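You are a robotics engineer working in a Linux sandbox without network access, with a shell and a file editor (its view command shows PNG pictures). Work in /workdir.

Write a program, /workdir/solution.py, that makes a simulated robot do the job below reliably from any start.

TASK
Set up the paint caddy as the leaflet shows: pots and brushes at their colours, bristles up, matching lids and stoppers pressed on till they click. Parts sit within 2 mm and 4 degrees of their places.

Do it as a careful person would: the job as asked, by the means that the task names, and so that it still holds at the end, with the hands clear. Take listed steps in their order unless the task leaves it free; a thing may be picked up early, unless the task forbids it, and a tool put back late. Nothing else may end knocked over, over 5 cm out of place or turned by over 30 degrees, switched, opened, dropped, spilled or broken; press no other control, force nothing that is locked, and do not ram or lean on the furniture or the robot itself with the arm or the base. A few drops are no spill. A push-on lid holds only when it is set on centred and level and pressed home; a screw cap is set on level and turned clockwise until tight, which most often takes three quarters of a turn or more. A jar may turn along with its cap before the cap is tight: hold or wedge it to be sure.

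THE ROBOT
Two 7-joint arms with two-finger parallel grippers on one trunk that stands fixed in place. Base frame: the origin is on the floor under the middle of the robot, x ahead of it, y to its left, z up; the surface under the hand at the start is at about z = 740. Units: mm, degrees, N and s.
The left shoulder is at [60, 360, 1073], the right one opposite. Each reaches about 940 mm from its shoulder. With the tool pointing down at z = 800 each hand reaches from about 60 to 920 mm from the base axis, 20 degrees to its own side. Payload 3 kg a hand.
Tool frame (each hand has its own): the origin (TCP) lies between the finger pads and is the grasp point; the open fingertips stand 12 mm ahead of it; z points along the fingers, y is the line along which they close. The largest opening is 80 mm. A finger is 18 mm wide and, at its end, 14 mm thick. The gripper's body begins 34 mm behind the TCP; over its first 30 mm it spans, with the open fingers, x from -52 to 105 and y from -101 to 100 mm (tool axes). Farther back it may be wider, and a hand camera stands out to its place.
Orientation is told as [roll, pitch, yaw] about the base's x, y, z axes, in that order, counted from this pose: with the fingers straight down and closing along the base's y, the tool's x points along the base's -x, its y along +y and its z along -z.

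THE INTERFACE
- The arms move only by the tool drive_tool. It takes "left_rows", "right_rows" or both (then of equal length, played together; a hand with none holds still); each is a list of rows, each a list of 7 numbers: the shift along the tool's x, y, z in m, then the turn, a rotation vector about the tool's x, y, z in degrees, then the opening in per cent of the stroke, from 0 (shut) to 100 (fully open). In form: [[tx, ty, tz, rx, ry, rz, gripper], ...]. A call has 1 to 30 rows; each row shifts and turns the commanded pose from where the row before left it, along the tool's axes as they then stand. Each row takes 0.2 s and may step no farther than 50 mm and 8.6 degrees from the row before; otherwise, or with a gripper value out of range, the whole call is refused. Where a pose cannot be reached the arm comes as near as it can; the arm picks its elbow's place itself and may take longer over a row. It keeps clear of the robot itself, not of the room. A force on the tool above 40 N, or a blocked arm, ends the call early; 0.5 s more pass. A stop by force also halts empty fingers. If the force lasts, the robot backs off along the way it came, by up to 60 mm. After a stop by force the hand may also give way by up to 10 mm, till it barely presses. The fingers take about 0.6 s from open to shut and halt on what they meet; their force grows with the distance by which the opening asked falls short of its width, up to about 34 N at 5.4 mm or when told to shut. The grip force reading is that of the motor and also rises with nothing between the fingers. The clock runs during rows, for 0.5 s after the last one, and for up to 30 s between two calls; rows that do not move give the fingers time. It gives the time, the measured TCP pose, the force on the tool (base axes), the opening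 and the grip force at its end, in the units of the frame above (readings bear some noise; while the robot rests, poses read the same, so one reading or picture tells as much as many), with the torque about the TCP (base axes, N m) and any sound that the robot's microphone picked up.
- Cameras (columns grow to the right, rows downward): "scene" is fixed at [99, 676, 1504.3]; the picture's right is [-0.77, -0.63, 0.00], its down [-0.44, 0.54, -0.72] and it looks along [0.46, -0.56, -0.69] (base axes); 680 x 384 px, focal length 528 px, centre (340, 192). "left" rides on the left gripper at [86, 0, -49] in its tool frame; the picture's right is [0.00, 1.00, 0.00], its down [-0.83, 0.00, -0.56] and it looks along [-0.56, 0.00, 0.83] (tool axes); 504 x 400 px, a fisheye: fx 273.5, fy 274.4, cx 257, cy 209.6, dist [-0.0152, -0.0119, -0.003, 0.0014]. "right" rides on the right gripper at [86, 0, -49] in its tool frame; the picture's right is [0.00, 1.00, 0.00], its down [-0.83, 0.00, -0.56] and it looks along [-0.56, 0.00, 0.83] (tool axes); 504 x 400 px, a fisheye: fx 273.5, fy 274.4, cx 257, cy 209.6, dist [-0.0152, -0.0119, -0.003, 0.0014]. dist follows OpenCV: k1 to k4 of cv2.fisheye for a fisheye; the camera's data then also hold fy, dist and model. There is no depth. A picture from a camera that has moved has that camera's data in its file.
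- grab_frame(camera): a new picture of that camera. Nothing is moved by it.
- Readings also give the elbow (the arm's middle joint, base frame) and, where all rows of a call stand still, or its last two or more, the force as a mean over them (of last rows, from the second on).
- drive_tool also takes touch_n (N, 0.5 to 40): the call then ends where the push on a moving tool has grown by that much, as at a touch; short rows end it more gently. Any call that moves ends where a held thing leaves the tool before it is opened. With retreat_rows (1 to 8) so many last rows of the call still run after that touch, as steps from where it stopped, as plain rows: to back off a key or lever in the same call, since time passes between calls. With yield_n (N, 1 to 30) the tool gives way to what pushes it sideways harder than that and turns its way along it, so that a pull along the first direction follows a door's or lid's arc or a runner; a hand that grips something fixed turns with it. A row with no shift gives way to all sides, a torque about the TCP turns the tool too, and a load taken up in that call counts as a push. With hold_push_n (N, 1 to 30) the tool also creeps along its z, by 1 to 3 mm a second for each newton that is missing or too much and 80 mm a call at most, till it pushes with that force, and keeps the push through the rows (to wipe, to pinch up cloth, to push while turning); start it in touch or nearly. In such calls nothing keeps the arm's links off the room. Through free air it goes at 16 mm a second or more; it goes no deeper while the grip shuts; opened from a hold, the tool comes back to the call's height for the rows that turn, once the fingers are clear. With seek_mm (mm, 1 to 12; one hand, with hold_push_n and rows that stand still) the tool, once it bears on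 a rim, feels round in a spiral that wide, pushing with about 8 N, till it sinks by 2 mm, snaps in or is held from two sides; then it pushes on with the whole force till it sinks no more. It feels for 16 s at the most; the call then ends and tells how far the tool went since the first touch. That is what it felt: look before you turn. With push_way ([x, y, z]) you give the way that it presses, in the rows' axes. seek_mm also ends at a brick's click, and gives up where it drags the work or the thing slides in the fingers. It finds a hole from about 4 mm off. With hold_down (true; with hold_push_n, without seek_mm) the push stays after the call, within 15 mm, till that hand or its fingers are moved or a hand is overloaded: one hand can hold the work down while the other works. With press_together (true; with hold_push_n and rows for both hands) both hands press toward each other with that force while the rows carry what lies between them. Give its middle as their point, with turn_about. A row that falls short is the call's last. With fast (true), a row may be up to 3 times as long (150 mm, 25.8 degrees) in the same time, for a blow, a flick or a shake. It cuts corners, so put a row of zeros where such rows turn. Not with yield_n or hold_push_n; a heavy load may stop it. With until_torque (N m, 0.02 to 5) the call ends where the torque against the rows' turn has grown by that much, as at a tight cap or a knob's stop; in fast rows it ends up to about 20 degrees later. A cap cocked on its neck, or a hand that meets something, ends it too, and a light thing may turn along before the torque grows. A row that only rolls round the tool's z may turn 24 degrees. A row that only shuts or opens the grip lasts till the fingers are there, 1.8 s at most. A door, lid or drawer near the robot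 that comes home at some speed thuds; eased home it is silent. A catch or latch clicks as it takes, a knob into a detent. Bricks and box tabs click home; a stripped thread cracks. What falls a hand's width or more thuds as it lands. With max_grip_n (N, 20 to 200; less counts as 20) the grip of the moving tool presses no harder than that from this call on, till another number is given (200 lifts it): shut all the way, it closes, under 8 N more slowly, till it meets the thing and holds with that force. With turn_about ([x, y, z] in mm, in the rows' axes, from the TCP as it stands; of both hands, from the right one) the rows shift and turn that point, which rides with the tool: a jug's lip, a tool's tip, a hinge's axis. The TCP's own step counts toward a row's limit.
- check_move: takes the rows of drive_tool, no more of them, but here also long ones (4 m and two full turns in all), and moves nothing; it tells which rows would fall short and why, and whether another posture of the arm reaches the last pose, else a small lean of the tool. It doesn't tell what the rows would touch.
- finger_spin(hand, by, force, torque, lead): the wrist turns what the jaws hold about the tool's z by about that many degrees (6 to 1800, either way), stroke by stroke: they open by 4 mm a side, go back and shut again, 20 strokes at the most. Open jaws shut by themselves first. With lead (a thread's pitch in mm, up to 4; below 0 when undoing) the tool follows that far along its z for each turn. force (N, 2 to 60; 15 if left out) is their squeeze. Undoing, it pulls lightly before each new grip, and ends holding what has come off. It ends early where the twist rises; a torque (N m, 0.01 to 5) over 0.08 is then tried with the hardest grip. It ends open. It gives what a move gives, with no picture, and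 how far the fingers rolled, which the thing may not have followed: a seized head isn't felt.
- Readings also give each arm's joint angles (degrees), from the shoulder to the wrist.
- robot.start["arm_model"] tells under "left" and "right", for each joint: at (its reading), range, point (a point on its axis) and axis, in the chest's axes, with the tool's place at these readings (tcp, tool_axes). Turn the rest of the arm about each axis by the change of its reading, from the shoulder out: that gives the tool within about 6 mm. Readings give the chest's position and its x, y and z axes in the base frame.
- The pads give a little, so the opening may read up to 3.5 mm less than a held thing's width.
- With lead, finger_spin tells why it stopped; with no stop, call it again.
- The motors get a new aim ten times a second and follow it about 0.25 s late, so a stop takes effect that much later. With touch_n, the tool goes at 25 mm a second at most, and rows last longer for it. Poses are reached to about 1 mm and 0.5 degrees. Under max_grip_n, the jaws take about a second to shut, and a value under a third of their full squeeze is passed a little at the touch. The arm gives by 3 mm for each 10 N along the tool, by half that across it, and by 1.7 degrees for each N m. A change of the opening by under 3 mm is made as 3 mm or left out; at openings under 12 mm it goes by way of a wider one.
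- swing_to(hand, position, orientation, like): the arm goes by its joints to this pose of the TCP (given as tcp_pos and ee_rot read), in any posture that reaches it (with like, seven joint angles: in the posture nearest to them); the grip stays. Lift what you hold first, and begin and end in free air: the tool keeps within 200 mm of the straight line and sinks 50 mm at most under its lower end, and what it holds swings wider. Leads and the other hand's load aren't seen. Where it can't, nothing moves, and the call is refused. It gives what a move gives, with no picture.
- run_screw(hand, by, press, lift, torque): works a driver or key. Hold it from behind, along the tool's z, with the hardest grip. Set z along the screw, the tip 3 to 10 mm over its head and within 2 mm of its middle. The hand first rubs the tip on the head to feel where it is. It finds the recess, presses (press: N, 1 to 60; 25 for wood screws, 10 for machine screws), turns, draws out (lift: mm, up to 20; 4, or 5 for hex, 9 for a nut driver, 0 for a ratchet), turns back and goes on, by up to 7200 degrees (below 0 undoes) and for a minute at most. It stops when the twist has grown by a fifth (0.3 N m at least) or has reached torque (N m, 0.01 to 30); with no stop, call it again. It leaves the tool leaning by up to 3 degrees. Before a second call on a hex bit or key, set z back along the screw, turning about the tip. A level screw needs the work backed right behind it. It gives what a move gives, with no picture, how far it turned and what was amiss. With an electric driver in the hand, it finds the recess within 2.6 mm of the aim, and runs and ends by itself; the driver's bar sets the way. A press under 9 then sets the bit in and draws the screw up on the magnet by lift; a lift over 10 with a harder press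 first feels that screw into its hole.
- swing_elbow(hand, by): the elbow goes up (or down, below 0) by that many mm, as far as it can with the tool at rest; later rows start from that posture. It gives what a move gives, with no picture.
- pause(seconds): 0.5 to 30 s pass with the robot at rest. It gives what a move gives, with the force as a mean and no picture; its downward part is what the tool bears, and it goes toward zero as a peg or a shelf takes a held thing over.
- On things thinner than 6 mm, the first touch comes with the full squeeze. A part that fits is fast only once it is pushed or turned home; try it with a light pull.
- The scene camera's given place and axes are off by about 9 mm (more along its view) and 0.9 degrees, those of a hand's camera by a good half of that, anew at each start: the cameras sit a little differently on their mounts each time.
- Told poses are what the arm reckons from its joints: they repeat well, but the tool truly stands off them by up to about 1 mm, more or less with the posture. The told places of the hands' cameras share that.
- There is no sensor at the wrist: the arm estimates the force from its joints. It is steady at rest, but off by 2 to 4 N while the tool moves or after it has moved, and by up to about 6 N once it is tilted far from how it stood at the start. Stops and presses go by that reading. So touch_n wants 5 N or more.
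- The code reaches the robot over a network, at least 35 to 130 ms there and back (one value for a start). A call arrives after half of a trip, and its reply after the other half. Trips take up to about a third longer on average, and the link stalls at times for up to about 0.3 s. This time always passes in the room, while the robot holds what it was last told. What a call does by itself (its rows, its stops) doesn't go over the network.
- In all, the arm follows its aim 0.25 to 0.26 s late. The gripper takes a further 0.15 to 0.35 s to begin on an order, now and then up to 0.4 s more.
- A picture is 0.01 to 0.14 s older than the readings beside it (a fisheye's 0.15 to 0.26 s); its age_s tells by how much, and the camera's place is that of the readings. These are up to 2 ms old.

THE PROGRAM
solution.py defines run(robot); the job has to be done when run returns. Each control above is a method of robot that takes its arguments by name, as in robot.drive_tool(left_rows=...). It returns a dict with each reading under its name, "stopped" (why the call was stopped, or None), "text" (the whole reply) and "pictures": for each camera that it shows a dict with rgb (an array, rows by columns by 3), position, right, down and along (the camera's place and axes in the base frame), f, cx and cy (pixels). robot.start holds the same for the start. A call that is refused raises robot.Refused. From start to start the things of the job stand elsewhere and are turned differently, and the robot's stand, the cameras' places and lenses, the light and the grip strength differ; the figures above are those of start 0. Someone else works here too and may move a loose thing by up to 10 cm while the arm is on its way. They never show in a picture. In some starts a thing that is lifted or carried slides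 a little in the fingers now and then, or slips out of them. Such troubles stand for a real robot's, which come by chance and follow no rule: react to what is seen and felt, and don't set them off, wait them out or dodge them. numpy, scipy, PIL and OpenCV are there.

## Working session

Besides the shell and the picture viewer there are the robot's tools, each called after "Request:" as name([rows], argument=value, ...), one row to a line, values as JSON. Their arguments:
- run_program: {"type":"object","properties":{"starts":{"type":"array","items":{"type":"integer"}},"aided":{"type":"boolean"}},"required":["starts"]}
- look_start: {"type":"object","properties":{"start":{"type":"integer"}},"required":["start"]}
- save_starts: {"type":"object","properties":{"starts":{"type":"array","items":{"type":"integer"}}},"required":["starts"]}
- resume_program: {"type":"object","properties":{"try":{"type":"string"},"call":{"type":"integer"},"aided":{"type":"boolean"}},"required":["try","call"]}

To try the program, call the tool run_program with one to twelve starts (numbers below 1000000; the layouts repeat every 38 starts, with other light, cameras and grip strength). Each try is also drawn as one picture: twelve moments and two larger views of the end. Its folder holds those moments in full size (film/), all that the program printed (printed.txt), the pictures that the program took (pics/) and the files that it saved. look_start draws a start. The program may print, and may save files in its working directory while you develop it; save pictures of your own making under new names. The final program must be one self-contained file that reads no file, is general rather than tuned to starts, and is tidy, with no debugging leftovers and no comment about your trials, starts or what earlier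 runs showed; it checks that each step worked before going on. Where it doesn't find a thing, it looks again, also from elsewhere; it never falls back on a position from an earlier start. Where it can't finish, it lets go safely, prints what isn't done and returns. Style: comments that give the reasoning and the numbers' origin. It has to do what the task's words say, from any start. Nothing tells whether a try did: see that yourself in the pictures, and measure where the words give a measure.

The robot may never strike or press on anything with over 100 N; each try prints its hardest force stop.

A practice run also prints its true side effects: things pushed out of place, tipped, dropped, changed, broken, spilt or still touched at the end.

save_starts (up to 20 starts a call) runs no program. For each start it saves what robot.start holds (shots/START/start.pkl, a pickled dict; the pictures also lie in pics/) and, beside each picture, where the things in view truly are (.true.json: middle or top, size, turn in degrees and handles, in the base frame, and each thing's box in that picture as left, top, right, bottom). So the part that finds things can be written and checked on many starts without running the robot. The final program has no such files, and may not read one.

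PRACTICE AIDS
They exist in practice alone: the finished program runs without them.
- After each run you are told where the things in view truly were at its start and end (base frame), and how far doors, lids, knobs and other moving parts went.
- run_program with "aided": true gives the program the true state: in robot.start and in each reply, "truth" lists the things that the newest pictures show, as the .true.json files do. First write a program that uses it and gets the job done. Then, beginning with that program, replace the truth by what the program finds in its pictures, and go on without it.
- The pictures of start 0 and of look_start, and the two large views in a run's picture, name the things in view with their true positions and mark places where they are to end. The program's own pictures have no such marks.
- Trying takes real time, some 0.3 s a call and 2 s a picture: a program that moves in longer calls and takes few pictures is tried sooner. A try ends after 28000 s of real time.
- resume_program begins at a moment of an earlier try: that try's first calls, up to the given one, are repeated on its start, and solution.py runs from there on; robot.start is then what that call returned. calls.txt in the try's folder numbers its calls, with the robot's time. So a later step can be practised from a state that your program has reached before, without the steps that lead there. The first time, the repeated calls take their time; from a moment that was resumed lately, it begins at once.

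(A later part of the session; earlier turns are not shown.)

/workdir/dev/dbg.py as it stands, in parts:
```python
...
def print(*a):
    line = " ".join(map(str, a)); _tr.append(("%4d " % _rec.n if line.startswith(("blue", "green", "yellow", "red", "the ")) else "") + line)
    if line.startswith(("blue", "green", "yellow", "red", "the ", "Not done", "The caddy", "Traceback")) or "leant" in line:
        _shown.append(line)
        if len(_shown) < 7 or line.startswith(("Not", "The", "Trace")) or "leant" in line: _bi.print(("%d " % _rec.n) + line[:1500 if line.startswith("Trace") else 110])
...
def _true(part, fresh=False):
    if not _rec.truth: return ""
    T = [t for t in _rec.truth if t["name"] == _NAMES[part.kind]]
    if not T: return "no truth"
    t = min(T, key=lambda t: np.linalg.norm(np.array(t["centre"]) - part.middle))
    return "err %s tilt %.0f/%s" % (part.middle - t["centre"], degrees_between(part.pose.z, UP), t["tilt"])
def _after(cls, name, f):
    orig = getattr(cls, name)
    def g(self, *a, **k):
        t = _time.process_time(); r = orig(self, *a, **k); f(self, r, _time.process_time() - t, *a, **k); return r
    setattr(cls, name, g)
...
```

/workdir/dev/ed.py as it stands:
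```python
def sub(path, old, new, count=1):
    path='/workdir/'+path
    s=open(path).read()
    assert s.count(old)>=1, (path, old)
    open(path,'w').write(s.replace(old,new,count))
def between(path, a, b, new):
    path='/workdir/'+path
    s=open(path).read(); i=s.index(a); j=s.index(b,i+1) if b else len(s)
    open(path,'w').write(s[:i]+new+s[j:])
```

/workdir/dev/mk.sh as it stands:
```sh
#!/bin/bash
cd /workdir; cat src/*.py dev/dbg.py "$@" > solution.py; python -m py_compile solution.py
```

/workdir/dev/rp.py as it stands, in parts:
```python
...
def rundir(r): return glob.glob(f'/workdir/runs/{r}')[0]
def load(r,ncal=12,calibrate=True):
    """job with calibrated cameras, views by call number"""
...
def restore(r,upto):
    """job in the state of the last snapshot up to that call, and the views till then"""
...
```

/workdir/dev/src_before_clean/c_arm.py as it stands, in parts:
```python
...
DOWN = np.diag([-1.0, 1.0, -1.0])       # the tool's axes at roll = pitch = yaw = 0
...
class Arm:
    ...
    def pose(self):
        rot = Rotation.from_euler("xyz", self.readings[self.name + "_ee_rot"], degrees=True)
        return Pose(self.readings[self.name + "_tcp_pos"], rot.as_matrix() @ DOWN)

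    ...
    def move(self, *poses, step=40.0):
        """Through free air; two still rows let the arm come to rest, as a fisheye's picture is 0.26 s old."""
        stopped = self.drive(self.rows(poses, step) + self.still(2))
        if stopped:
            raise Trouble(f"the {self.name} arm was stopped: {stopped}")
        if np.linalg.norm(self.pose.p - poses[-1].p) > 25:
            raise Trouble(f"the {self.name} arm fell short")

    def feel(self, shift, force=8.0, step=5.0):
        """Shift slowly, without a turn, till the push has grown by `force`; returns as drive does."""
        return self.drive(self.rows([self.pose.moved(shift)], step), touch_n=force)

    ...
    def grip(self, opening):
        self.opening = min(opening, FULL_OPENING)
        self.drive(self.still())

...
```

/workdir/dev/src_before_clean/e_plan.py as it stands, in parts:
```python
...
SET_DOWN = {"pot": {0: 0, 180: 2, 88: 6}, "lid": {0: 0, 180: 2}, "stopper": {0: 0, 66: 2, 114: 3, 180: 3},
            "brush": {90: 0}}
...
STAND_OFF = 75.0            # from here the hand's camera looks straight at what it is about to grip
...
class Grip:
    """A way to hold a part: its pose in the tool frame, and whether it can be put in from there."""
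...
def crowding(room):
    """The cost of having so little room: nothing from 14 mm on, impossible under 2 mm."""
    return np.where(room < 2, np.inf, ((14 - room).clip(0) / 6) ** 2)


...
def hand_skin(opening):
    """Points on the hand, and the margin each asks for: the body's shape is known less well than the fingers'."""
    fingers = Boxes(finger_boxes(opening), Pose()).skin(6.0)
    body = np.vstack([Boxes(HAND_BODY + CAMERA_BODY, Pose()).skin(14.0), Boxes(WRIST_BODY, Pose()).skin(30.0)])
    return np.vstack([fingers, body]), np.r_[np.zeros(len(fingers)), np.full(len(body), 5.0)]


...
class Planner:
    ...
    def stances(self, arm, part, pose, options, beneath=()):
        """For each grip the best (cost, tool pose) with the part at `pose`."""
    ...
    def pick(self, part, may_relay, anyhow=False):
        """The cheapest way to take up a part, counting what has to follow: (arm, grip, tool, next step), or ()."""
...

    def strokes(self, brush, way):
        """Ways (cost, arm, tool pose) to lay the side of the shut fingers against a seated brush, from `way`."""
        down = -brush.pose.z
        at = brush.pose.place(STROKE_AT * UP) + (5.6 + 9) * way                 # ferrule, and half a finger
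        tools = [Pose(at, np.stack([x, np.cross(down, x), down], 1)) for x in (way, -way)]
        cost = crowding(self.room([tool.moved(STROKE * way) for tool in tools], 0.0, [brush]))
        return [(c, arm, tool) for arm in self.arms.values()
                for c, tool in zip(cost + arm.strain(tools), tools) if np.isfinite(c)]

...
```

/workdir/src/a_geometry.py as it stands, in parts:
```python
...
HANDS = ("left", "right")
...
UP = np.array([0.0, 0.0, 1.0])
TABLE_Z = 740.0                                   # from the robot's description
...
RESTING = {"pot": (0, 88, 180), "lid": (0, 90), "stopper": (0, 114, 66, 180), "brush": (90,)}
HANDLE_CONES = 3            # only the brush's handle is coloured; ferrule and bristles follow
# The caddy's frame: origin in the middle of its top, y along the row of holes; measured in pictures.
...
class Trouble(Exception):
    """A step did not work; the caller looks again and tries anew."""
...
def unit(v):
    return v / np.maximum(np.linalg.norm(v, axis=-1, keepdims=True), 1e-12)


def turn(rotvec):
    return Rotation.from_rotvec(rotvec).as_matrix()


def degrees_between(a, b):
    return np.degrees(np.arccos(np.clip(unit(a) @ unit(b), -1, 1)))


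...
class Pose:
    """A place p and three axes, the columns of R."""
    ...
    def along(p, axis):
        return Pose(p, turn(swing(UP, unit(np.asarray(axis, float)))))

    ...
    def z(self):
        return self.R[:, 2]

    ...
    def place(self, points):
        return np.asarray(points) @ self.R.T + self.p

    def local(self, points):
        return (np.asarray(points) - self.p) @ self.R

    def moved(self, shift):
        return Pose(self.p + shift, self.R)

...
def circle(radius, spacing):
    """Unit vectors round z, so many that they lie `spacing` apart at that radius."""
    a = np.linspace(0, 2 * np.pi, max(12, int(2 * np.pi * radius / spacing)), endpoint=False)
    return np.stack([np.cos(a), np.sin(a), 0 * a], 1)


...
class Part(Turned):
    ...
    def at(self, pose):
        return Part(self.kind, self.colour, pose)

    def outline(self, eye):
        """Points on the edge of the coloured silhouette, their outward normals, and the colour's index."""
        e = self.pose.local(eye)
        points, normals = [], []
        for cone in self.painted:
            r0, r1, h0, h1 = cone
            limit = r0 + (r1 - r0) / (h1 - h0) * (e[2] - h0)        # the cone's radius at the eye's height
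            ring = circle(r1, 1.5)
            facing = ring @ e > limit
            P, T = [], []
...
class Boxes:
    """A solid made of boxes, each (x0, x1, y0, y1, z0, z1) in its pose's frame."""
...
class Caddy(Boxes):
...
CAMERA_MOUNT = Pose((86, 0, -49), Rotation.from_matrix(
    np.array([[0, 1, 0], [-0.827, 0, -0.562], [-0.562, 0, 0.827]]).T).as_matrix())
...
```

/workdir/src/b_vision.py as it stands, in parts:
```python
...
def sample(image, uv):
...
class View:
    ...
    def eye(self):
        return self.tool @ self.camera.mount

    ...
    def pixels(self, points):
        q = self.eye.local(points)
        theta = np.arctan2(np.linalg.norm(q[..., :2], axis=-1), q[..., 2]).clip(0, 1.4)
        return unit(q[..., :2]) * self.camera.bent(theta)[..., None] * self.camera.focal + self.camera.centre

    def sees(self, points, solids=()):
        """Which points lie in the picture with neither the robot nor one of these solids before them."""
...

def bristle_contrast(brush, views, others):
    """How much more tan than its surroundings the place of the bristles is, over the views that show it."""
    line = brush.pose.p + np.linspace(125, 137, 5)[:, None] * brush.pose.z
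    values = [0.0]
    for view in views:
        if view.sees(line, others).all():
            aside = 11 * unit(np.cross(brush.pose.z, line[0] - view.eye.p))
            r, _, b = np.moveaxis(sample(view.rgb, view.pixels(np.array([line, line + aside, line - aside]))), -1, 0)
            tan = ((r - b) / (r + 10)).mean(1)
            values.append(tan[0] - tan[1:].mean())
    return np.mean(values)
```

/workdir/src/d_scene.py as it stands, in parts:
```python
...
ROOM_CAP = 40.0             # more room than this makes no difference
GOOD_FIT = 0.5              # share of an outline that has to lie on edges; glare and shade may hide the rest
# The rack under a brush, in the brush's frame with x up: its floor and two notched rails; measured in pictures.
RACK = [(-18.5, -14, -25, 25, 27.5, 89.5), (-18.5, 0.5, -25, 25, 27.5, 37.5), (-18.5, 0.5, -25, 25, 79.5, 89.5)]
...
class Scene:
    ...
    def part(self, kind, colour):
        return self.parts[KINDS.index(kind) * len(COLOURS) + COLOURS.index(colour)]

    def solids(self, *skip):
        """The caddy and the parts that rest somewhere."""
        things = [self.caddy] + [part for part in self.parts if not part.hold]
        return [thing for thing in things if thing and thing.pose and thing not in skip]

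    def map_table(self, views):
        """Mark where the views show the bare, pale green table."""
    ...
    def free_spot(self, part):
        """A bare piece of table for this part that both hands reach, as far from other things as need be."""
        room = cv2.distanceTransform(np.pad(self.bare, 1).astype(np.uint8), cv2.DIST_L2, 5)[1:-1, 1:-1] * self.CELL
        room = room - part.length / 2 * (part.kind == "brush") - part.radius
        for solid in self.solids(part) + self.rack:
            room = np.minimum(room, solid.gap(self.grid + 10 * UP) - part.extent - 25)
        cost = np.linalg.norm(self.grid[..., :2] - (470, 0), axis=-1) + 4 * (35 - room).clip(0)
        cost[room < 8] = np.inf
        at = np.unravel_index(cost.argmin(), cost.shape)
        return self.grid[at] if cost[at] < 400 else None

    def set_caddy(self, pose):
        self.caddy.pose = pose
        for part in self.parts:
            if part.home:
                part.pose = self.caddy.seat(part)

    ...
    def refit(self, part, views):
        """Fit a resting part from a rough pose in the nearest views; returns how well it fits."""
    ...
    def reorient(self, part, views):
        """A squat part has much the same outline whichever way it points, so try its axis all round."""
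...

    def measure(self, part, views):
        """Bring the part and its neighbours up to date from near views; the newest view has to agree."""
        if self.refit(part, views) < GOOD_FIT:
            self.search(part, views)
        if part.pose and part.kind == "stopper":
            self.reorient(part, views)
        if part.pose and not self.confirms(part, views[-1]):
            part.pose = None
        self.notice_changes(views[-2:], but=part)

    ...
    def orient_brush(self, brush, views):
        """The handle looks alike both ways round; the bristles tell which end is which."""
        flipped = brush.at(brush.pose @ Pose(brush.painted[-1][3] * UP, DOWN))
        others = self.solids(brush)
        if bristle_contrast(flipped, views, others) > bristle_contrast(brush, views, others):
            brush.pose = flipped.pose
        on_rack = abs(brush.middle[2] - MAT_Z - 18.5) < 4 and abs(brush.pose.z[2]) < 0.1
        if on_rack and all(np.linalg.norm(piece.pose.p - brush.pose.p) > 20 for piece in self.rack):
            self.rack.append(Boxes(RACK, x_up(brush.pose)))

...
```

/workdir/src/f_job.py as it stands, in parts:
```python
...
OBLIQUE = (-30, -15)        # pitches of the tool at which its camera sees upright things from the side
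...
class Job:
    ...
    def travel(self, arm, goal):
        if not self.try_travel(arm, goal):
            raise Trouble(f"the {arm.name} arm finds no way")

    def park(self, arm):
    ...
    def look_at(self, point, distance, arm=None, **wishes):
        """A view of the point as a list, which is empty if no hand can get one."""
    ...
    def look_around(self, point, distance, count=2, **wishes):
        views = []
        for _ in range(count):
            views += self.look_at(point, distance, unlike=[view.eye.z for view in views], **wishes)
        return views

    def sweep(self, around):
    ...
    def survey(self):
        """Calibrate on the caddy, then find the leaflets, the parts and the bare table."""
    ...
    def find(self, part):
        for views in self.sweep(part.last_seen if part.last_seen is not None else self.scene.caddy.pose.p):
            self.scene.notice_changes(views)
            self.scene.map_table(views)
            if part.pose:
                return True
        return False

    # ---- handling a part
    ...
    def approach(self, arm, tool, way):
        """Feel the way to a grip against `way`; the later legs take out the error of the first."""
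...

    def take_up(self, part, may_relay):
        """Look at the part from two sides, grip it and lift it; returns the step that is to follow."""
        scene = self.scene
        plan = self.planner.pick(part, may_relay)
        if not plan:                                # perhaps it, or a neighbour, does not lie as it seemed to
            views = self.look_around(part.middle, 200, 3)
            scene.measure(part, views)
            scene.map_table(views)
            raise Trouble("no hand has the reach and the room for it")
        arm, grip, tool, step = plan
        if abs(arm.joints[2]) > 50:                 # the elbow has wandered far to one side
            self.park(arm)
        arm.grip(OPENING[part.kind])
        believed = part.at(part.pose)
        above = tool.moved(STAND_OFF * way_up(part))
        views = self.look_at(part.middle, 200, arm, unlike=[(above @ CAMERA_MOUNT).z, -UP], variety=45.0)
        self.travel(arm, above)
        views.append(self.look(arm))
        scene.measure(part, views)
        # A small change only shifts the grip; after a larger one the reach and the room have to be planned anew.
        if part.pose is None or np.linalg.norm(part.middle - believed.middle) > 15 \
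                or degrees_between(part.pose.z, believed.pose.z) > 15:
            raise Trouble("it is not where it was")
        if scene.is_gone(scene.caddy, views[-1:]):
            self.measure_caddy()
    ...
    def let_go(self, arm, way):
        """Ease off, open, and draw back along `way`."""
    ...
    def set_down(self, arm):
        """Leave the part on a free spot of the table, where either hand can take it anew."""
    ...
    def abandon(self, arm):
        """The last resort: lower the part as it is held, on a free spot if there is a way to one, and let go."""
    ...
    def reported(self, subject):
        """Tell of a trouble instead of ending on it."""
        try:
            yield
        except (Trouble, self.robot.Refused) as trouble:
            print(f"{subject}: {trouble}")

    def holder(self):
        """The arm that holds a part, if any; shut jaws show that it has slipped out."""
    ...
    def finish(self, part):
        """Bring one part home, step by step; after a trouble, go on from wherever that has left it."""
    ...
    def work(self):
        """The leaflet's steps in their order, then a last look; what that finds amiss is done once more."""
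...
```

```bash
cd /workdir/dev && python - <<'E'
exec(open('ed.py').read())
sub('src/a_geometry.py','''HANDLE_CONES = 3 ''','''HOLLOW_AT = {"pot": 58.0, "lid": 0.0}             # the height of a part's hollow end; the other one is closed
HANDLE_CONES = 3 ''')
sub('src/a_geometry.py','''HANDLE_CONES = 3            # only''','''HANDLE_CONES = 3                                  # only''')
sub('src/a_geometry.py','''    def outline(self, eye):
        """Points on the edge of the coloured silhouette''','''    def turned_over(self):
        """The pose in which the coloured stretch fills the same place, with its ends swapped."""
        return self.pose @ Pose(self.painted[-1][3] * UP, turn([0, np.pi, 0]))

    def outline(self, eye):
        """Points on the edge of the coloured silhouette''')
sub('src/d_scene.py','''brush.at(brush.pose @ Pose(brush.painted[-1][3] * UP, DOWN))''','''brush.at(brush.turned_over())''')
sub('src/b_vision.py','''def bristle_contrast(''','''def hollowness(part, height, views, others):
    """Votes of the near views that face the part's end at that height: above 0 for hollow, below 0 for closed.

    A closed end is lit alike all over. A hollow one has a thin rim and shade within it, about a fifth darker
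    or more; the line is drawn at half of that. The colour's strength is compared, as glare only adds white.
    """
    centre = part.pose.place(height * UP)
    radii = part.radius - np.array([0.5, 1.5, 2.5, 4.5, 5.5, 6.5])
    points = part.pose.place(radii[:, None, None] * circle(part.radius, 3.0) + height * UP)
    votes = 0.0
    for view in views:
        way = view.eye.p - centre
        if np.linalg.norm(way) < 270 and degrees_between(way, centre - part.middle) < 65:
            seen = view.sees(points.reshape(-1, 3), others).reshape(points.shape[:2]).all(0)
            if seen.mean() > 0.6:
                strength = np.ptp(sample(view.rgb, view.pixels(points[:, seen])), axis=-1) + 2
                votes += np.clip(np.median(1 - strength[3:].mean(0) / strength[:3].max(0)) - 0.1, -0.1, 0.1)
    return votes


def bristle_contrast(''')
sub('src/d_scene.py','''    def measure(self, part, views):''','''    def orient_hollow(self, part, views):
        """A pot or a lid has much the same outline either way up; its hollow end tells which way it is."""
        top, others = HOLLOW_AT[part.kind], self.solids(part)
        if hollowness(part, part.length - top, views, others) > hollowness(part, top, views, others):
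            part.pose = part.turned_over()
            self.refit(part, views)

    def measure(self, part, views):''')
sub('src/d_scene.py','''            self.reorient(part, views)
''','''            self.reorient(part, views)
        if part.pose and part.kind in HOLLOW_AT:
            self.orient_hollow(part, views)
''')
sub('src/d_scene.py','''        top, others = HOLLOW_AT[part.kind], self.solids(part)
        if hollowness(part, part.length - top, views, others) > hollowness(part, top, views, others):''','''        hollow, others = HOLLOW_AT[part.kind], self.solids(part)
        if hollowness(part, part.length - hollow, views, others) > hollowness(part, hollow, views, others):''')

sub('src/e_plan.py','''    def strokes(self, brush, way):''','''    def ways_out(self, part):
        """Level shifts (cost, shift) that would bring a hemmed-in part into the open, the cheapest first."""
        scene, lengths, found = self.scene, np.arange(0, 220, 20.0), []
        skin = part.pose.place(part.skin()) + ROOM_CAP / 4 * UP         # raised, so that the floor does not count
        for yaw in np.radians(range(0, 360, 10)):                       # from the caddy's axes: along its sides, too
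            shifts = lengths[:, None] * unit(turn(yaw * UP) @ scene.caddy.pose.R[:, 0] * (1, 1, 0))
            room = scene.room(skin + shifts[:, None], 0.0, scene.solids(part) + scene.rack)
            cost = (ROOM_CAP - room) / 5 + lengths / 100 + np.linalg.norm((part.middle + shifts - HANDY), axis=1) / 200
            cost[(np.minimum.accumulate(room) < min(room[0], 3) - 1) | (lengths < 40)] = np.inf
            found.append((cost.min(), shifts[cost.argmin()]))
        return sorted((way for way in found if np.isfinite(way[0])), key=lambda way: way[0])

    def shoves(self, part):
        """Ways (cost, arm, tool pose, shift) to push the part out with the shut fingers, from 8 mm behind it."""
        skin, points = part.pose.place(part.skin()), hand_skin(0.0)[0]
        options = []
        for cost, shift in self.ways_out(part):
            way, side = unit(shift), unit(np.cross(UP, shift))
            floor = max(self.scene.floor(np.linspace(skin - 40 * way, skin + shift, 12)).max(), skin[:, 2].min())
            for x, lean, aside in itertools.product((side, -side), (0, 15, -15, 30, -30), (0, 6, -6)):
                R = turn(np.radians(lean) * way) @ np.stack([x, np.cross(-UP, x), -UP], 1)
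                back = np.max((part.middle - skin) @ way) + 22 + 8      # a finger's shank is 22 mm thick
                # The fingertips go 3 mm over the floor, unless the palm, 46 mm higher, has to clear the part.
                height = max(floor + 3, skin[:, 2].max() - 38) - (points @ R[2]).min()
                tool = Pose((part.middle - back * way + aside * side) * (1, 1, 0) + height * UP, R)
                if self.room([tool], 0.0)[0] > 2:
                    stroke = [tool.moved(share * (shift + 15 * way)) for share in np.linspace(0, 1, 6)]
                    options.append((cost + crowding(self.room(stroke, 0.0, [part]).min()) + abs(aside) / 4, stroke))
            if len(options) > 60:
                break
        if not options:
            return []
        found = []
        for arm in self.arms.values():
            strain = np.maximum(*(arm.strain([stroke[k] for _, stroke in options]) for k in (0, -1)))
            found += [(cost + extra, arm, stroke[0], stroke[-1].p - stroke[0].p)
                      for (cost, stroke), extra in zip(options, strain) if np.isfinite(cost + extra)]
        return found

    def strokes(self, brush, way):''')
sub('src/d_scene.py','''GOOD_FIT = 0.5 ''','''HANDY = np.array([470.0, 0.0, TABLE_Z])         # a place that both hands reach with ease
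GOOD_FIT = 0.5 ''')
sub('src/d_scene.py','''np.linalg.norm(self.grid[..., :2] - (470, 0), axis=-1)''','''np.linalg.norm(self.grid - HANDY, axis=-1)''')
sub('src/e_plan.py','''np.linalg.norm((part.middle + shifts - HANDY), axis=1)''','''np.linalg.norm(part.middle + shifts - HANDY, axis=1)''')
sub('src/f_job.py','''            scene.map_table(views)
            raise Trouble("no hand has the reach and the room for it")
''','''            scene.map_table(views)
            if part.pose and not self.planner.pick(part, may_relay=True):
                self.shove(part)
            raise Trouble("no hand has the reach and the room for it")
''')
sub('src/f_job.py','''        views = self.look_at(part.middle, 200, arm, unlike=[(above @ CAMERA_MOUNT).z, -UP], variety=45.0)
''','''        views = []
        if part.kind in HOLLOW_AT and abs(part.pose.z[2]) < 0.8:    # it has fallen over: see its ends from the side
            views = self.look_around(part.middle, 220, 3, variety=60.0, pitches=OBLIQUE)
        views += self.look_at(part.middle, 200, arm, unlike=[(above @ CAMERA_MOUNT).z, -UP], variety=45.0)
''')
sub('src/f_job.py','''    def take_up(self, part, may_relay):''','''    def shove(self, part):
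        """Push a part that lies too close to something to be gripped into the open; it has to be sought anew."""
        shoves = self.planner.shoves(part)
        if shoves:
            _, arm, tool, shift = min(shoves, key=lambda shove: shove[0])
            arm.grip(0)
            self.travel(arm, tool.moved(STAND_OFF * UP))
            self.approach(arm, tool, UP)
            arm.feel(shift, 10.0)                   # a part slides with under 1 N, so this much means a jam
            part.last_seen, part.pose = part.middle + arm.pose.p - tool.p, None
            arm.move(arm.pose.moved(-8 * unit(shift)), arm.pose.moved(STAND_OFF * UP - 8 * unit(shift)), step=15.0)

    def take_up(self, part, may_relay):''')
E
cd /workdir && awk 'length>120{print FILENAME": "FNR}' src/*.py; cd dev && cat > t27.py <<'E'
exec(open('rp.py').read())
# votes of the end check at every grip of a pot or lid in logged runs: as believed, and with the belief turned over
bad=0; res={'pot':[], 'lid':[]}
for r in sys.argv[1:]:
    log=pickle.load(open(rundir(r)+'/log.pk','rb')); S=pickle.load(open(rundir(r)+'/snaps.pk','rb'))
    job,V,log=restore(r,min(len(log)-1,330)); s=job.scene; ks=sorted(V)
    for a,b,c in zip(ks,ks[1:],ks[2:]):
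        if any(x is not None for x in S[b]['loads'].values()) or a<45: continue
        i=[x for x in S[c]['loads'].values() if x is not None]
        if not i or s.parts[i[0]].kind not in res: continue
        for p,(x,y,h,e) in zip(s.parts,S[b]['parts']): p.pose=Pose(*x) if x else None; p.hold=None; p.home=h
        p=s.parts[i[0]]; views=[V[a],V[b]]; out=[]
        for flip in (0,1):
            if flip: p.pose=p.turned_over()
            ag=s.refit(p,views); h=HOLLOW_AT[p.kind]; o=s.solids(p)
            out.append(hollowness(p,h,views,o)-hollowness(p,p.length-h,views,o))
        res[p.kind].append(out)
        if out[0]<0.08 or out[1]>-0.08: print(r,b,p,np.round(out,2).tolist(),np.round(p.pose.z,2).tolist())
for k,v in res.items(): v=np.array(v); print(k,len(v),'right min %.2f'%v[:,0].min(),'turned max %.2f'%v[:,1].max())
E
python t27.py $(cd ../runs; ls -d 017_* 018_* 019_* 020_* 025_*) 2>&1 | tail -20
```

```text
019_start37 145 red pot [0.17000000178813934, 0.0] [0.04, -0.05, -1.0]
020_start16 63 blue pot [0.20000000298023224, 0.05000000074505806] [0.08, 0.03, -1.0]
020_start16 87 green pot [0.20000000298023224, -0.019999999552965164] [-0.01, 0.07, -1.0]
020_start16 141 red pot [0.1899999976158142, -0.07000000029802322] [0.0, 0.06, -1.0]
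020_start22 71 blue pot [0.20000000298023224, 0.0] [-0.07, -0.03, -1.0]
020_start22 95 green pot [0.20000000298023224, 0.0] [-0.03, -0.24, -0.97]
020_start22 124 yellow pot [0.20000000298023224, -0.019999999552965164] [0.07, 0.01, -1.0]
020_start22 148 red pot [0.20000000298023224, 0.0] [0.02, 0.07, -1.0]
020_start25 63 blue pot [0.20000000298023224, 0.0] [0.07, -0.21, -0.97]
020_start25 87 green pot [0.20000000298023224, 0.0] [0.02, -0.07, -1.0]
020_start25 111 yellow pot [0.15000000596046448, 0.0] [0.07, -0.0, -1.0]
020_start25 135 red pot [0.18000000715255737, -0.009999999776482582] [-0.07, -0.04, -1.0]
020_start29 61 blue pot [0.20000000298023224, -0.019999999552965164] [0.05, -0.29, -0.96]
020_start29 85 green pot [0.20000000298023224, 0.0] [-0.03, -0.06, -1.0]
020_start29 133 red pot [0.17000000178813934, 0.009999999776482582] [-0.02, 0.07, -1.0]
025_start5014 89 green pot [0.20000000298023224, -0.029999999329447746] [-0.01, -0.07, -1.0]
025_start5014 118 yellow pot [0.20000000298023224, 0.0] [0.07, -0.01, -1.0]
025_start5015 179 yellow pot [0.11999999731779099, 0.0] [0.2, 0.04, -0.98]
pot 144 right min 0.00 turned max 0.08
lid 142 right min 0.12 turned max -0.09
```

```bash
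cd /workdir/dev && python - <<'E'
exec(open('ed.py').read())
between('src/d_scene.py','    def orient_hollow(','    def measure(self','''    def orient_hollow(self, part, views):
        """A pot or a lid has much the same outline either way up; its hollow end tells which way it is."""
        hollow, others = HOLLOW_AT[part.kind], self.solids(part)

        def votes():
            return hollowness(part, hollow, views, others) - hollowness(part, part.length - hollow, views, others)

        believed, to_beat = part.pose, votes() + 0.05           # half of one view's vote, against chance
        part.pose = part.turned_over()
        if self.refit(part, views) < GOOD_FIT or votes() < to_beat:
            part.pose = believed

''')
s=open('t27.py').read()
a=s.index("        for flip in (0,1):")
s=s[:a]+'''        s.refit(p,views); good=p.pose; s.orient_hollow(p,views); k1=p.pose.z@good.z>0.95
        p.pose=good; p.pose=p.turned_over(); s.refit(p,views); s.orient_hollow(p,views); k2=p.pose.z@good.z>0.95
        res[p.kind].append((k1,k2))
        if not(k1 and k2): print(r,b,p,k1,k2,np.round(good.z,2).tolist())
for k,v in res.items(): print(k,len(v),'kept right, put right:',np.sum(v,0))
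'''
open('t27.py','w').write(s)
E
python t27.py $(cd ../runs; ls -d 017_* 018_* 019_* 020_* 025_*) 2>&1 | tail -20
```

```text
018_start28 86 blue pot True False [-0.62, 0.78, 0.02]
pot 144 kept right, put right: [144 143]
lid 142 kept right, put right: [142 142]
```

```bash
cd /workdir && grep -c . runs/024_start5014/calls.txt && grep pause runs/024_start5014/calls.txt | head -8 | tr '\n' ';' && cat > dev/sc_resume.py <<'E'

def _scenario(robot):
    # dev only: go on from the middle of a job
    st = dict(robot.start); st["pictures"] = dict(st.get("pictures") or {})
    for h in HANDS: st["pictures"][h] = robot.grab_frame(camera=h)["pictures"][h]
    if "arm_model" not in st: st["arm_model"] = _pk.load(open("/workdir/runs/025_start5014/log.pk", "rb"))[0][2]["arm_model"]
    robot.start = st
    job = Job(robot); s = job.scene
    S = _pk.load(open("/workdir/runs/025_start5014/snaps.pk", "rb")); d = S[max(k for k in S if k < 340)]
    s.caddy = Caddy(Pose(*d['caddy'])); s.leaflet_x = d['leaflet']; s.rack = [Boxes(RACK, Pose(*x)) for x in d['rack']]
    s.bare = np.unpackbits(d['bare'])[:s.bare.size].reshape(s.bare.shape) > 0
    for h, a in job.arms.items(): a.camera.mount = Pose(*d['mounts'][h]); a.opening = a.width
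    for p, (a, b, c, e) in zip(s.parts, d['parts']):
        p.pose = Pose(*a) if a else None
        if p.kind in ("pot", "lid") or (p.kind == "stopper" and p.colour in ("blue", "green")): p.home = True
    s.set_caddy(s.caddy.pose)
    y = s.part("stopper", "yellow"); y.pose = None; y.last_seen = np.array([550., 140, 750])
    for part in (y,): job.finish(part); job.finish(part)
    print("the stopper home", y.home)
    for arm in job.arms.values(): job.park(arm)
_run = _scenario
_after(Planner, "shoves", lambda s, r, t, part: print("the shoves", part, part.middle, part.pose.z, len(r), "cpu %.1f" % t, [(round(b[0], 1), b[1].name, b[3]) for b in sorted(r, key=lambda b: b[0])[:1]]))
E
dev/mk.sh dev/sc_resume.py
```

```text
937
347 545.7 s pause;387 611.7 s pause;410 643.3 s pause;420 659.4 s pause;439 693.9 s pause;487 770.0 s pause;497 785.8 s pause;507 801.4 s pause;
```

Request:
resume_program(try="024_start5014", call=420, aided=true)

```text
start 5014: the program ran to its end; ended at 928 s after 153 calls; force stops 0; side effects: none; picture: runs/027_start5014/film.png
truly, at the start (base frame, mm): paint caddy middle [630.0, 205.0, 761.0], turned -90.0 degrees; non-spill pot middle [705.0, 427.0, 775.0], turned -90.0 degrees; chubby brush middle [789.0, 228.0, 764.0], turned -90.0 degrees; non-spill pot middle [562.0, 430.0, 775.0], turned 25.0 degrees; chubby brush middle [789.0, 136.0, 764.0], turned -90.0 degrees; non-spill pot middle [731.0, 506.0, 775.0], turned 57.0 degrees; chubby brush middle [789.0, 182.0, 764.0], turned -90.0 degrees; non-spill pot middle [594.0, 547.0, 775.0], turned -30.0 degrees; chubby brush middle [789.0, 274.0, 764.0], turned -90.0 degrees; funnel lid middle [611.0, -136.0, 753.0], turned -151.0 degrees; pot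 stopper middle [795.0, -5.0, 758.0], turned 0.0 degrees; funnel lid middle [741.0, -114.0, 753.0], turned 57.0 degrees; pot stopper middle [807.0, 53.0, 758.0], turned 104.0 degrees; funnel lid middle [508.0, 26.0, 747.0], turned -107.0 degrees; pot stopper middle [829.0, 363.0, 758.0], turned -129.0 degrees; funnel lid middle [705.0, -17.0, 753.0], turned 0.0 degrees
truly, at the end (base frame, mm): paint caddy middle [631.0, 205.0, 761.0], turned -90.0 degrees; non-spill pot middle [615.0, 318.0, 783.0], turned 63.0 degrees; chubby brush middle [789.0, 228.0, 764.0], turned -90.0 degrees; non-spill pot middle [615.0, 243.0, 783.0], turned -7.0 degrees; chubby brush middle [789.0, 136.0, 764.0], turned -90.0 degrees; non-spill pot middle [614.0, 167.0, 783.0], turned -82.0 degrees; chubby brush middle [789.0, 182.0, 764.0], turned -90.0 degrees; non-spill pot middle [615.0, 91.0, 783.0], turned -59.0 degrees; chubby brush middle [789.0, 274.0, 764.0], turned -90.0 degrees; funnel lid middle [615.0, 318.0, 808.0], turned -46.0 degrees; pot stopper middle [795.0, -5.0, 758.0], turned 0.0 degrees; funnel lid middle [615.0, 243.0, 808.0], turned 0.0 degrees; pot stopper middle [615.0, 243.0, 817.0], turned 164.0 degrees; funnel lid middle [614.0, 167.0, 808.0], turned 175.0 degrees; pot stopper middle [614.0, 167.0, 817.0], turned -60.0 degrees; funnel lid middle [615.0, 91.0, 808.0], turned -69.0 degrees
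17 yellow stopper: it is not where it was
34 yellow stopper: it is not where it was
44 yellow stopper: no hand has the reach and the room for it
92 yellow stopper: it is not where it was
150 the stopper home True
```

```bash
cd /workdir && cut -c1-220 runs/027_start5014/trace.txt; cd dev; python - <<'E'
exec(open('rp.py').read())
S=pickle.load(open(rundir('027_start5014')+'/snaps.pk','rb')); log=pickle.load(open(rundir('027_start5014')+'/log.pk','rb'))
for n in sorted(S)[:24]:
    a=S[n]['parts'][10][0]; r=log[n][2]; T=[t for t in (r.get('truth') or []) if t['name']=='pot stopper' and t['centre'][2]<800 and t['centre'][0]<600] if not isinstance(r,str) else []
    if a: p=Part('stopper','yellow',Pose(*a)); print(n,p.middle,np.round(p.pose.z,2).tolist(),[(t['centre'],t['tilt'],t['yaw']) for t in T])
E
```

```text
   8   666s PLAN yellow stopper [549.7 139.  756.5] left insert phi -15 lean/yaw [  5. -19.   4.] cpu 0.5
  17 yellow stopper: it is not where it was
  24   690s PLAN yellow stopper [550.3 139.1 752.4] right insert phi -15 lean/yaw [  2. -20.   3.] cpu 0.4
  34 yellow stopper: it is not where it was
  44   724s PLAN yellow stopper [548.9 139.9 752.3] right relay phi 100 lean/yaw [  7. -16.  22.] cpu 3.3
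  44   724s PLAN yellow stopper [548.9 139.9 752.3] right relay phi 100 lean/yaw [  7. -16.  22.] cpu 3.8
  44 yellow stopper: no hand has the reach and the room for it
  45   732s PLAN yellow stopper [548.9 139.9 752.3] right relay phi 100 lean/yaw [  7. -16.  22.] cpu 3.2
  45   732s PLAN yellow stopper [548.9 139.9 752.3] right relay phi 100 lean/yaw [  7. -16.  22.] cpu 3.8
  57   752s   grip right 25.8 err [-0.   1.   0.6] tilt 117/116 hold [-16.4   0.    6.5]
  64   768s PLAN yellow stopper [469.8   0.9 753.6] left relay phi -60 lean/yaw [ 0.  6. -0.] cpu 2.1
  79   799s   grip left 25.1 err [-0.2 -0.1  0.3] tilt 65/63 hold [ 1.2 -0.   7.5]
   [83 drive_tool] stopped in row 5 (left hand): the held thing left the tool; the commanded pose is now the measured one
  85   808s PLAN yellow stopper [469.9  -0.8 766.3] left insert phi -30 lean/yaw [ 8. 37. 11.] cpu 1.2
  92 yellow stopper: it is not where it was
  93   820s PLAN yellow stopper [501.9   2.7 751.1] right pass phi 135 lean/yaw [ -7. -18. 160.] cpu 1.6
 108   849s   grip right 25.3 err [ 0.6 -0.5 -0.1] tilt 107/117 hold [-0.6  0.   2.7]
 120   869s   hold 3 [-0.2 -0.1  1.2] axis [34.6  0.4] agree 0.70 err [-0.  -0.7  0.2] tilt 75/77
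 127   880s   grip left 13.6 err [-0.  -0.7 -0.8] tilt 75/77 hold [-0.  -0.  24.9]
 138   903s   hold 2 [ 0.   0.3 25.7] axis [ 0.5 -0.2] agree 0.72 err [-0.3 -0.1  0.5] tilt 1/1
 140   908s   caddy [630.7 205.1 775.9] agree 0.94
   [147 drive_tool] heard: snap
 150   922s   caddy [630.8 204.6 775.9] agree 0.92
 150 the stopper home True
 153   928s END cpu 35
14 [549.65 138.99 756.53] [-0.06, -0.07, 1.0] [([549.0, 139.0, 751.0], 116, -80.0)]
17 [549.65 138.99 756.53] [-0.06, -0.07, 1.0] [([549.0, 139.0, 751.0], 116, -80.0)]
31 [550.33 139.13 752.37] [-0.08, -0.03, 1.0] [([549.0, 139.0, 751.0], 116, -80.0)]
34 [550.33 139.13 752.37] [-0.08, -0.03, 1.0] [([549.0, 139.0, 751.0], 116, -80.0)]
35 [549.23 139.92 751.75] [-0.83, -0.36, -0.43] [([549.0, 139.0, 751.0], 116, -80.0)]
38 [549.23 139.92 751.75] [-0.83, -0.36, -0.43] [([549.0, 139.0, 751.0], 116, -80.0)]
41 [549.23 139.92 751.75] [-0.83, -0.36, -0.43] [([549.0, 139.0, 751.0], 116, -80.0)]
44 [549.23 139.92 751.75] [-0.83, -0.36, -0.43] [([549.0, 139.0, 751.0], 116, -80.0)]
45 [548.85 139.85 752.29] [-0.82, -0.34, -0.46] [([549.0, 139.0, 751.0], 116, -80.0)]
49 [548.85 139.85 752.29] [-0.82, -0.34, -0.46] [([549.0, 139.0, 751.0], 116, -80.0)]
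52 [548.85 139.85 752.29] [-0.82, -0.34, -0.46] [([549.0, 139.0, 751.0], 116, -80.0)]
58 [548.52 139.42 786.55] [-0.82, -0.34, -0.45] [([549.0, 139.0, 786.0], 116, -80.0)]
64 [469.77   0.87 753.64] [0.91, -0.0, 0.41] [([469.0, -1.0, 753.0], 63, 105.0)]
71 [469.77   0.87 753.64] [0.91, -0.0, 0.41] [([469.0, -1.0, 753.0], 63, 105.0)]
74 [469.77   0.87 753.64] [0.91, -0.0, 0.41] [([469.0, -1.0, 753.0], 63, 105.0)]
80 [468.73  -1.1  788.54] [0.9, -0.04, 0.43] [([469.0, -1.0, 789.0], 63, 105.0)]
85 [469.87  -0.8  766.32] [0.91, 0.0, 0.41] [([502.0, 2.0, 751.0], 117, 68.0)]
89 [469.87  -0.8  766.32] [0.91, 0.0, 0.41] [([502.0, 2.0, 751.0], 117, 68.0)]
```

```bash
cd /workdir && cat > dev/sc_hard.py <<'E'

def _scenario(robot):
    job = Job(robot); job.survey(); s = job.scene; pl = job.planner
    def up(kind, colour):
        part = s.part(kind, colour)
        for _ in range(4):
            if job.holder(): break
            with job.reported("the staging"):
                if part.pose or job.find(part): job.take_up(part, False)
        return part, job.holder()
    def forget(part): part.last_seen = part.middle if part.pose else part.last_seen; part.pose = None
    def drop(kind, colour, local, axis):
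        part, arm = up(kind, colour)
        best = (np.inf, None)
        for sign, h in itertools.product((1, -1) if kind == "brush" else (1,), (14, 22, 30, 40)):
            z = s.caddy.pose.R @ axis * sign
            pose = Pose.along(s.caddy.pose.place((*local, h)) - z * part.length / 2, z); g = Grip(part.hold, False)
            c, t = pl.stances(arm, part, pose, [g])[g]; best = min(best, (c / 20 + h, t), key=lambda b: b[0])
        job.travel(arm, best[1].moved(30 * UP)); arm.move(best[1]); job.let_go(arm, UP); forget(part); job.find(part)
        print("the dropped", part, s.caddy.pose.local(part.middle) if part.pose else None, _true(part) if part.pose else "")
    def lay(kind, colour, tilt):
        saved = SET_DOWN[kind]; SET_DOWN[kind] = {tilt: 0}
        part, arm = up(kind, colour)
        for _ in range(3):
            with job.reported("the staging"):
                if job.holder(): job.set_down(job.holder())
        SET_DOWN[kind] = saved
        if job.holder(): job.abandon(job.holder())
        forget(part); job.find(part)
        print("the laid", part, np.round(part.pose.z, 2).tolist() if part.pose else None, _true(part) if part.pose else "")
    for step in (lambda: drop("brush", "yellow", (-68, 50), np.array([0, 1., 0])), lambda: drop("stopper", "blue", (-74, -100), UP),
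                 lambda: lay("lid", "red", 180), lambda: lay("pot", "green", 180), lambda: lay("pot", "blue", 88)):
        with job.reported("the staging"): step()
    print("the staging is over")
    job.work()
    for arm in job.arms.values(): job.park(arm)
    print("Not done:", [str(p) for p in s.parts if not p.home], [str(b) for b in job.leaning])
_run = _scenario
_after(Planner, "shoves", lambda s, r, t, part: print("the shoves", part, part.middle, part.pose.z, len(r), "cpu %.1f" % t, [(round(b[0], 1), b[1].name, b[3]) for b in sorted(r, key=lambda b: b[0])[:1]]))
E
dev/mk.sh dev/sc_hard.py
```

```text
(no output)
```

Request:
run_program(starts=[39,41,206], aided=true)

```text
start 39: the program ran to its end; ended at 1844 s after 1075 calls; force stops 0; side effects: none; picture: runs/028_start39/film.png
truly, at the start (base frame, mm): paint caddy middle [580.0, 105.0, 761.0], turned -90.0 degrees; non-spill pot middle [655.0, 327.0, 775.0], turned -90.0 degrees; chubby brush middle [739.0, 128.0, 764.0], turned -90.0 degrees; non-spill pot middle [525.0, 342.0, 775.0], turned -123.0 degrees; chubby brush middle [739.0, 36.0, 764.0], turned -90.0 degrees; non-spill pot middle [720.0, 408.0, 775.0], turned -48.0 degrees; chubby brush middle [739.0, 82.0, 764.0], turned -90.0 degrees; non-spill pot middle [616.0, 429.0, 775.0], turned 115.0 degrees; chubby brush middle [739.0, 174.0, 764.0], turned -90.0 degrees; funnel lid middle [545.0, -223.0, 753.0], turned -115.0 degrees; pot stopper middle [741.0, -85.0, 758.0], turned 85.0 degrees; funnel lid middle [708.0, -257.0, 753.0], turned -88.0 degrees; pot stopper middle [806.0, -19.0, 758.0], turned -29.0 degrees; funnel lid middle [539.0, -105.0, 753.0], turned 117.0 degrees; pot stopper middle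 [798.0, 266.0, 758.0], turned 53.0 degrees; funnel lid middle [655.0, -117.0, 753.0], turned 0.0 degrees
truly, at the end (base frame, mm): paint caddy middle [581.0, 106.0, 761.0], turned -90.0 degrees; non-spill pot middle [565.0, 220.0, 783.0], turned 81.0 degrees; chubby brush middle [623.0, 220.0, 821.0], turned 5.0 degrees; non-spill pot middle [565.0, 143.0, 783.0], turned -4.0 degrees; chubby brush middle [512.0, 155.0, 753.0], turned 180.0 degrees; non-spill pot middle [565.0, 68.0, 783.0], turned -30.0 degrees; chubby brush middle [623.0, 68.0, 822.0], turned -41.0 degrees; non-spill pot middle [565.0, -8.0, 783.0], turned 103.0 degrees; chubby brush middle [622.0, -8.0, 821.0], turned 172.0 degrees; funnel lid middle [565.0, 220.0, 808.0], turned -92.0 degrees; pot stopper middle [565.0, 220.0, 817.0], turned -151.0 degrees; funnel lid middle [565.0, 143.0, 808.0], turned -91.0 degrees; pot stopper middle [565.0, 143.0, 817.0], turned -63.0 degrees; funnel lid middle [565.0, 68.0, 808.0], turned 144.0 degrees; pot stopper middle [565.0, 68.0, 817.0], turned 21.0 degrees; funnel lid middle [565.0, -8.0, 808.0], turned 20.0 degrees
79 the dropped yellow brush [-67.4  50.7 -23.6] err [ 0.7  0.6 -0.5] tilt 89/90
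104 the dropped blue stopper [-156.5 -100.1  -23.7] err [-317.5   89.8   -5.5] tilt 0/0
146 the laid red lid [-0.07, 0.05, 1.0] err [ 0.2  0.2 -0.6] tilt 5/179
190 the laid green pot [0.0, 0.0, -1.0] err [-119.7 -226.4   -6.5] tilt 180/0
234 the laid blue pot [-1.0, 0.01, 0.02] err [-209.9 -365.6   -9.4] tilt 89/0
234 the staging is over
1075 Not done: ['yellow brush'] []

start 41: the program ran to its end; ended at 1761 s after 1100 calls; force stops 0; side effects: none; picture: runs/028_start41/film.png
truly, at the start (base frame, mm): paint caddy middle [527.0, 54.0, 761.0], turned 112.0 degrees; non-spill pot middle [701.0, 240.0, 775.0], turned 179.0 degrees; chubby brush middle [747.0, 72.0, 764.0], turned -92.0 degrees; non-spill pot middle [579.0, 276.0, 775.0], turned -92.0 degrees; chubby brush middle [745.0, -20.0, 764.0], turned -92.0 degrees; non-spill pot middle [733.0, 332.0, 775.0], turned -85.0 degrees; chubby brush middle [746.0, 26.0, 764.0], turned -92.0 degrees; non-spill pot middle [537.0, 379.0, 775.0], turned -144.0 degrees; chubby brush middle [748.0, 118.0, 764.0], turned -92.0 degrees; funnel lid middle [514.0, -267.0, 753.0], turned 46.0 degrees; pot stopper middle [795.0, -146.0, 758.0], turned 173.0 degrees; funnel lid middle [669.0, -315.0, 753.0], turned -119.0 degrees; pot stopper middle [786.0, -85.0, 758.0], turned 94.0 degrees; funnel lid middle [620.0, -170.0, 753.0], turned -120.0 degrees; pot stopper middle [756.0, 194.0, 758.0], turned -2.0 degrees; funnel lid middle [709.0, -162.0, 753.0], turned 172.0 degrees
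truly, at the end (base frame, mm): paint caddy middle [528.0, 55.0, 761.0], turned 112.0 degrees; non-spill pot middle [585.0, -46.0, 783.0], turned 51.0 degrees; chubby brush middle [530.0, -66.0, 821.0], turned 134.0 degrees; non-spill pot middle [557.0, 26.0, 783.0], turned 44.0 degrees; chubby brush middle [609.0, 34.0, 753.0], turned -159.0 degrees; non-spill pot middle [529.0, 96.0, 783.0], turned -21.0 degrees; chubby brush middle [475.0, 75.0, 821.0], turned -62.0 degrees; non-spill pot middle [501.0, 167.0, 783.0], turned -52.0 degrees; chubby brush middle [447.0, 146.0, 821.0], turned 162.0 degrees; funnel lid middle [585.0, -46.0, 808.0], turned 155.0 degrees; pot stopper middle [585.0, -46.0, 817.0], turned -81.0 degrees; funnel lid middle [557.0, 26.0, 808.0], turned -79.0 degrees; pot stopper middle [557.0, 26.0, 817.0], turned 58.0 degrees; funnel lid middle [529.0, 96.0, 808.0], turned -78.0 degrees; pot stopper middle [529.0, 96.0, 817.0], turned 131.0 degrees; funnel lid middle [501.0, 167.0, 808.0], turned -24.0 degrees
80 the dropped yellow brush [-67.4  49.6 -23.3] err [-0.8 -1.2  0.1] tilt 89/90
105 the dropped blue stopper [-75.  -99.5 -18.5] err [-195.8  -19.8   -0.2] tilt 0/0
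149 the laid red lid [-0.0, -0.0, 1.0] err [-1.5 -0.6 -0.7] tilt 0/180
190 the laid green pot [-0.03, 0.0, -1.0] err [-0.9  0.6 -0.2] tilt 178/180
234 the laid blue pot [1.0, -0.06, -0.04] err [  93.6 -237.1   -2.3] tilt 92/180
234 the staging is over
1100 Not done: ['yellow brush'] []

start 206: the program ran to its end; ended at 1826 s after 1108 calls; force stops 0; side effects: none; picture: runs/028_start206/film.png
truly, at the start (base frame, mm): paint caddy middle [470.0, 154.0, 760.0], turned 1.0 degrees; non-spill pot middle [655.0, 377.0, 775.0], turned -90.0 degrees; chubby brush middle [739.0, 178.0, 764.0], turned -90.0 degrees; non-spill pot middle [530.0, 342.0, 775.0], turned 88.0 degrees; chubby brush middle [739.0, 86.0, 764.0], turned -90.0 degrees; non-spill pot middle [693.0, 479.0, 775.0], turned 5.0 degrees; chubby brush middle [739.0, 132.0, 764.0], turned -90.0 degrees; non-spill pot middle [529.0, 473.0, 775.0], turned -178.0 degrees; chubby brush middle [739.0, 224.0, 764.0], turned -90.0 degrees; funnel lid middle [564.0, -180.0, 753.0], turned -105.0 degrees; pot stopper middle [765.0, -58.0, 758.0], turned 112.0 degrees; funnel lid middle [704.0, -136.0, 753.0], turned 133.0 degrees; pot stopper middle [745.0, 10.0, 758.0], turned 0.0 degrees; funnel lid middle [542.0, -93.0, 753.0], turned 80.0 degrees; pot stopper middle [749.0, 320.0, 758.0], turned -105.0 degrees; funnel lid middle [671.0, -50.0, 753.0], turned 82.0 degrees
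truly, at the end (base frame, mm): paint caddy middle [471.0, 155.0, 760.0], turned 1.0 degrees; non-spill pot middle [356.0, 137.0, 778.0], turned -25.0 degrees; chubby brush middle [354.0, 195.0, 817.0], turned 178.0 degrees; non-spill pot middle [432.0, 139.0, 781.0], turned -102.0 degrees; chubby brush middle [430.0, 196.0, 819.0], turned -152.0 degrees; non-spill pot middle [509.0, 139.0, 783.0], turned 160.0 degrees; chubby brush middle [506.0, 197.0, 821.0], turned -89.0 degrees; non-spill pot middle [584.0, 140.0, 785.0], turned -120.0 degrees; chubby brush middle [582.0, 198.0, 824.0], turned -1.0 degrees; funnel lid middle [355.0, 137.0, 803.0], turned -19.0 degrees; pot stopper middle [355.0, 137.0, 812.0], turned 141.0 degrees; funnel lid middle [432.0, 139.0, 805.0], turned -134.0 degrees; pot stopper middle [431.0, 139.0, 814.0], turned 145.0 degrees; funnel lid middle [508.0, 139.0, 808.0], turned 13.0 degrees; pot stopper middle [508.0, 139.0, 817.0], turned 79.0 degrees; funnel lid middle [583.0, 140.0, 810.0], turned -163.0 degrees
87 the dropped yellow brush [-67.7  51.4 -24.2] err [-1.   0.5  1.8] tilt 90/90
114 the dropped blue stopper [ -77.4 -110.6  -16.9] err [-164.1   68.4    2.9] tilt 6/0
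160 the laid red lid [-0.05, 0.03, 1.0] err [-1.5  1.5 -1.1] tilt 3/180
202 the laid green pot [-0.01, 0.01, -1.0] err [-110.5 -476.1   -6.5] tilt 179/0
246 the laid blue pot [-1.0, 0.0, 0.03] err [-211.5 -404.1  -10.9] tilt 88/0
246 the staging is over
1108 Not done: [] []
```

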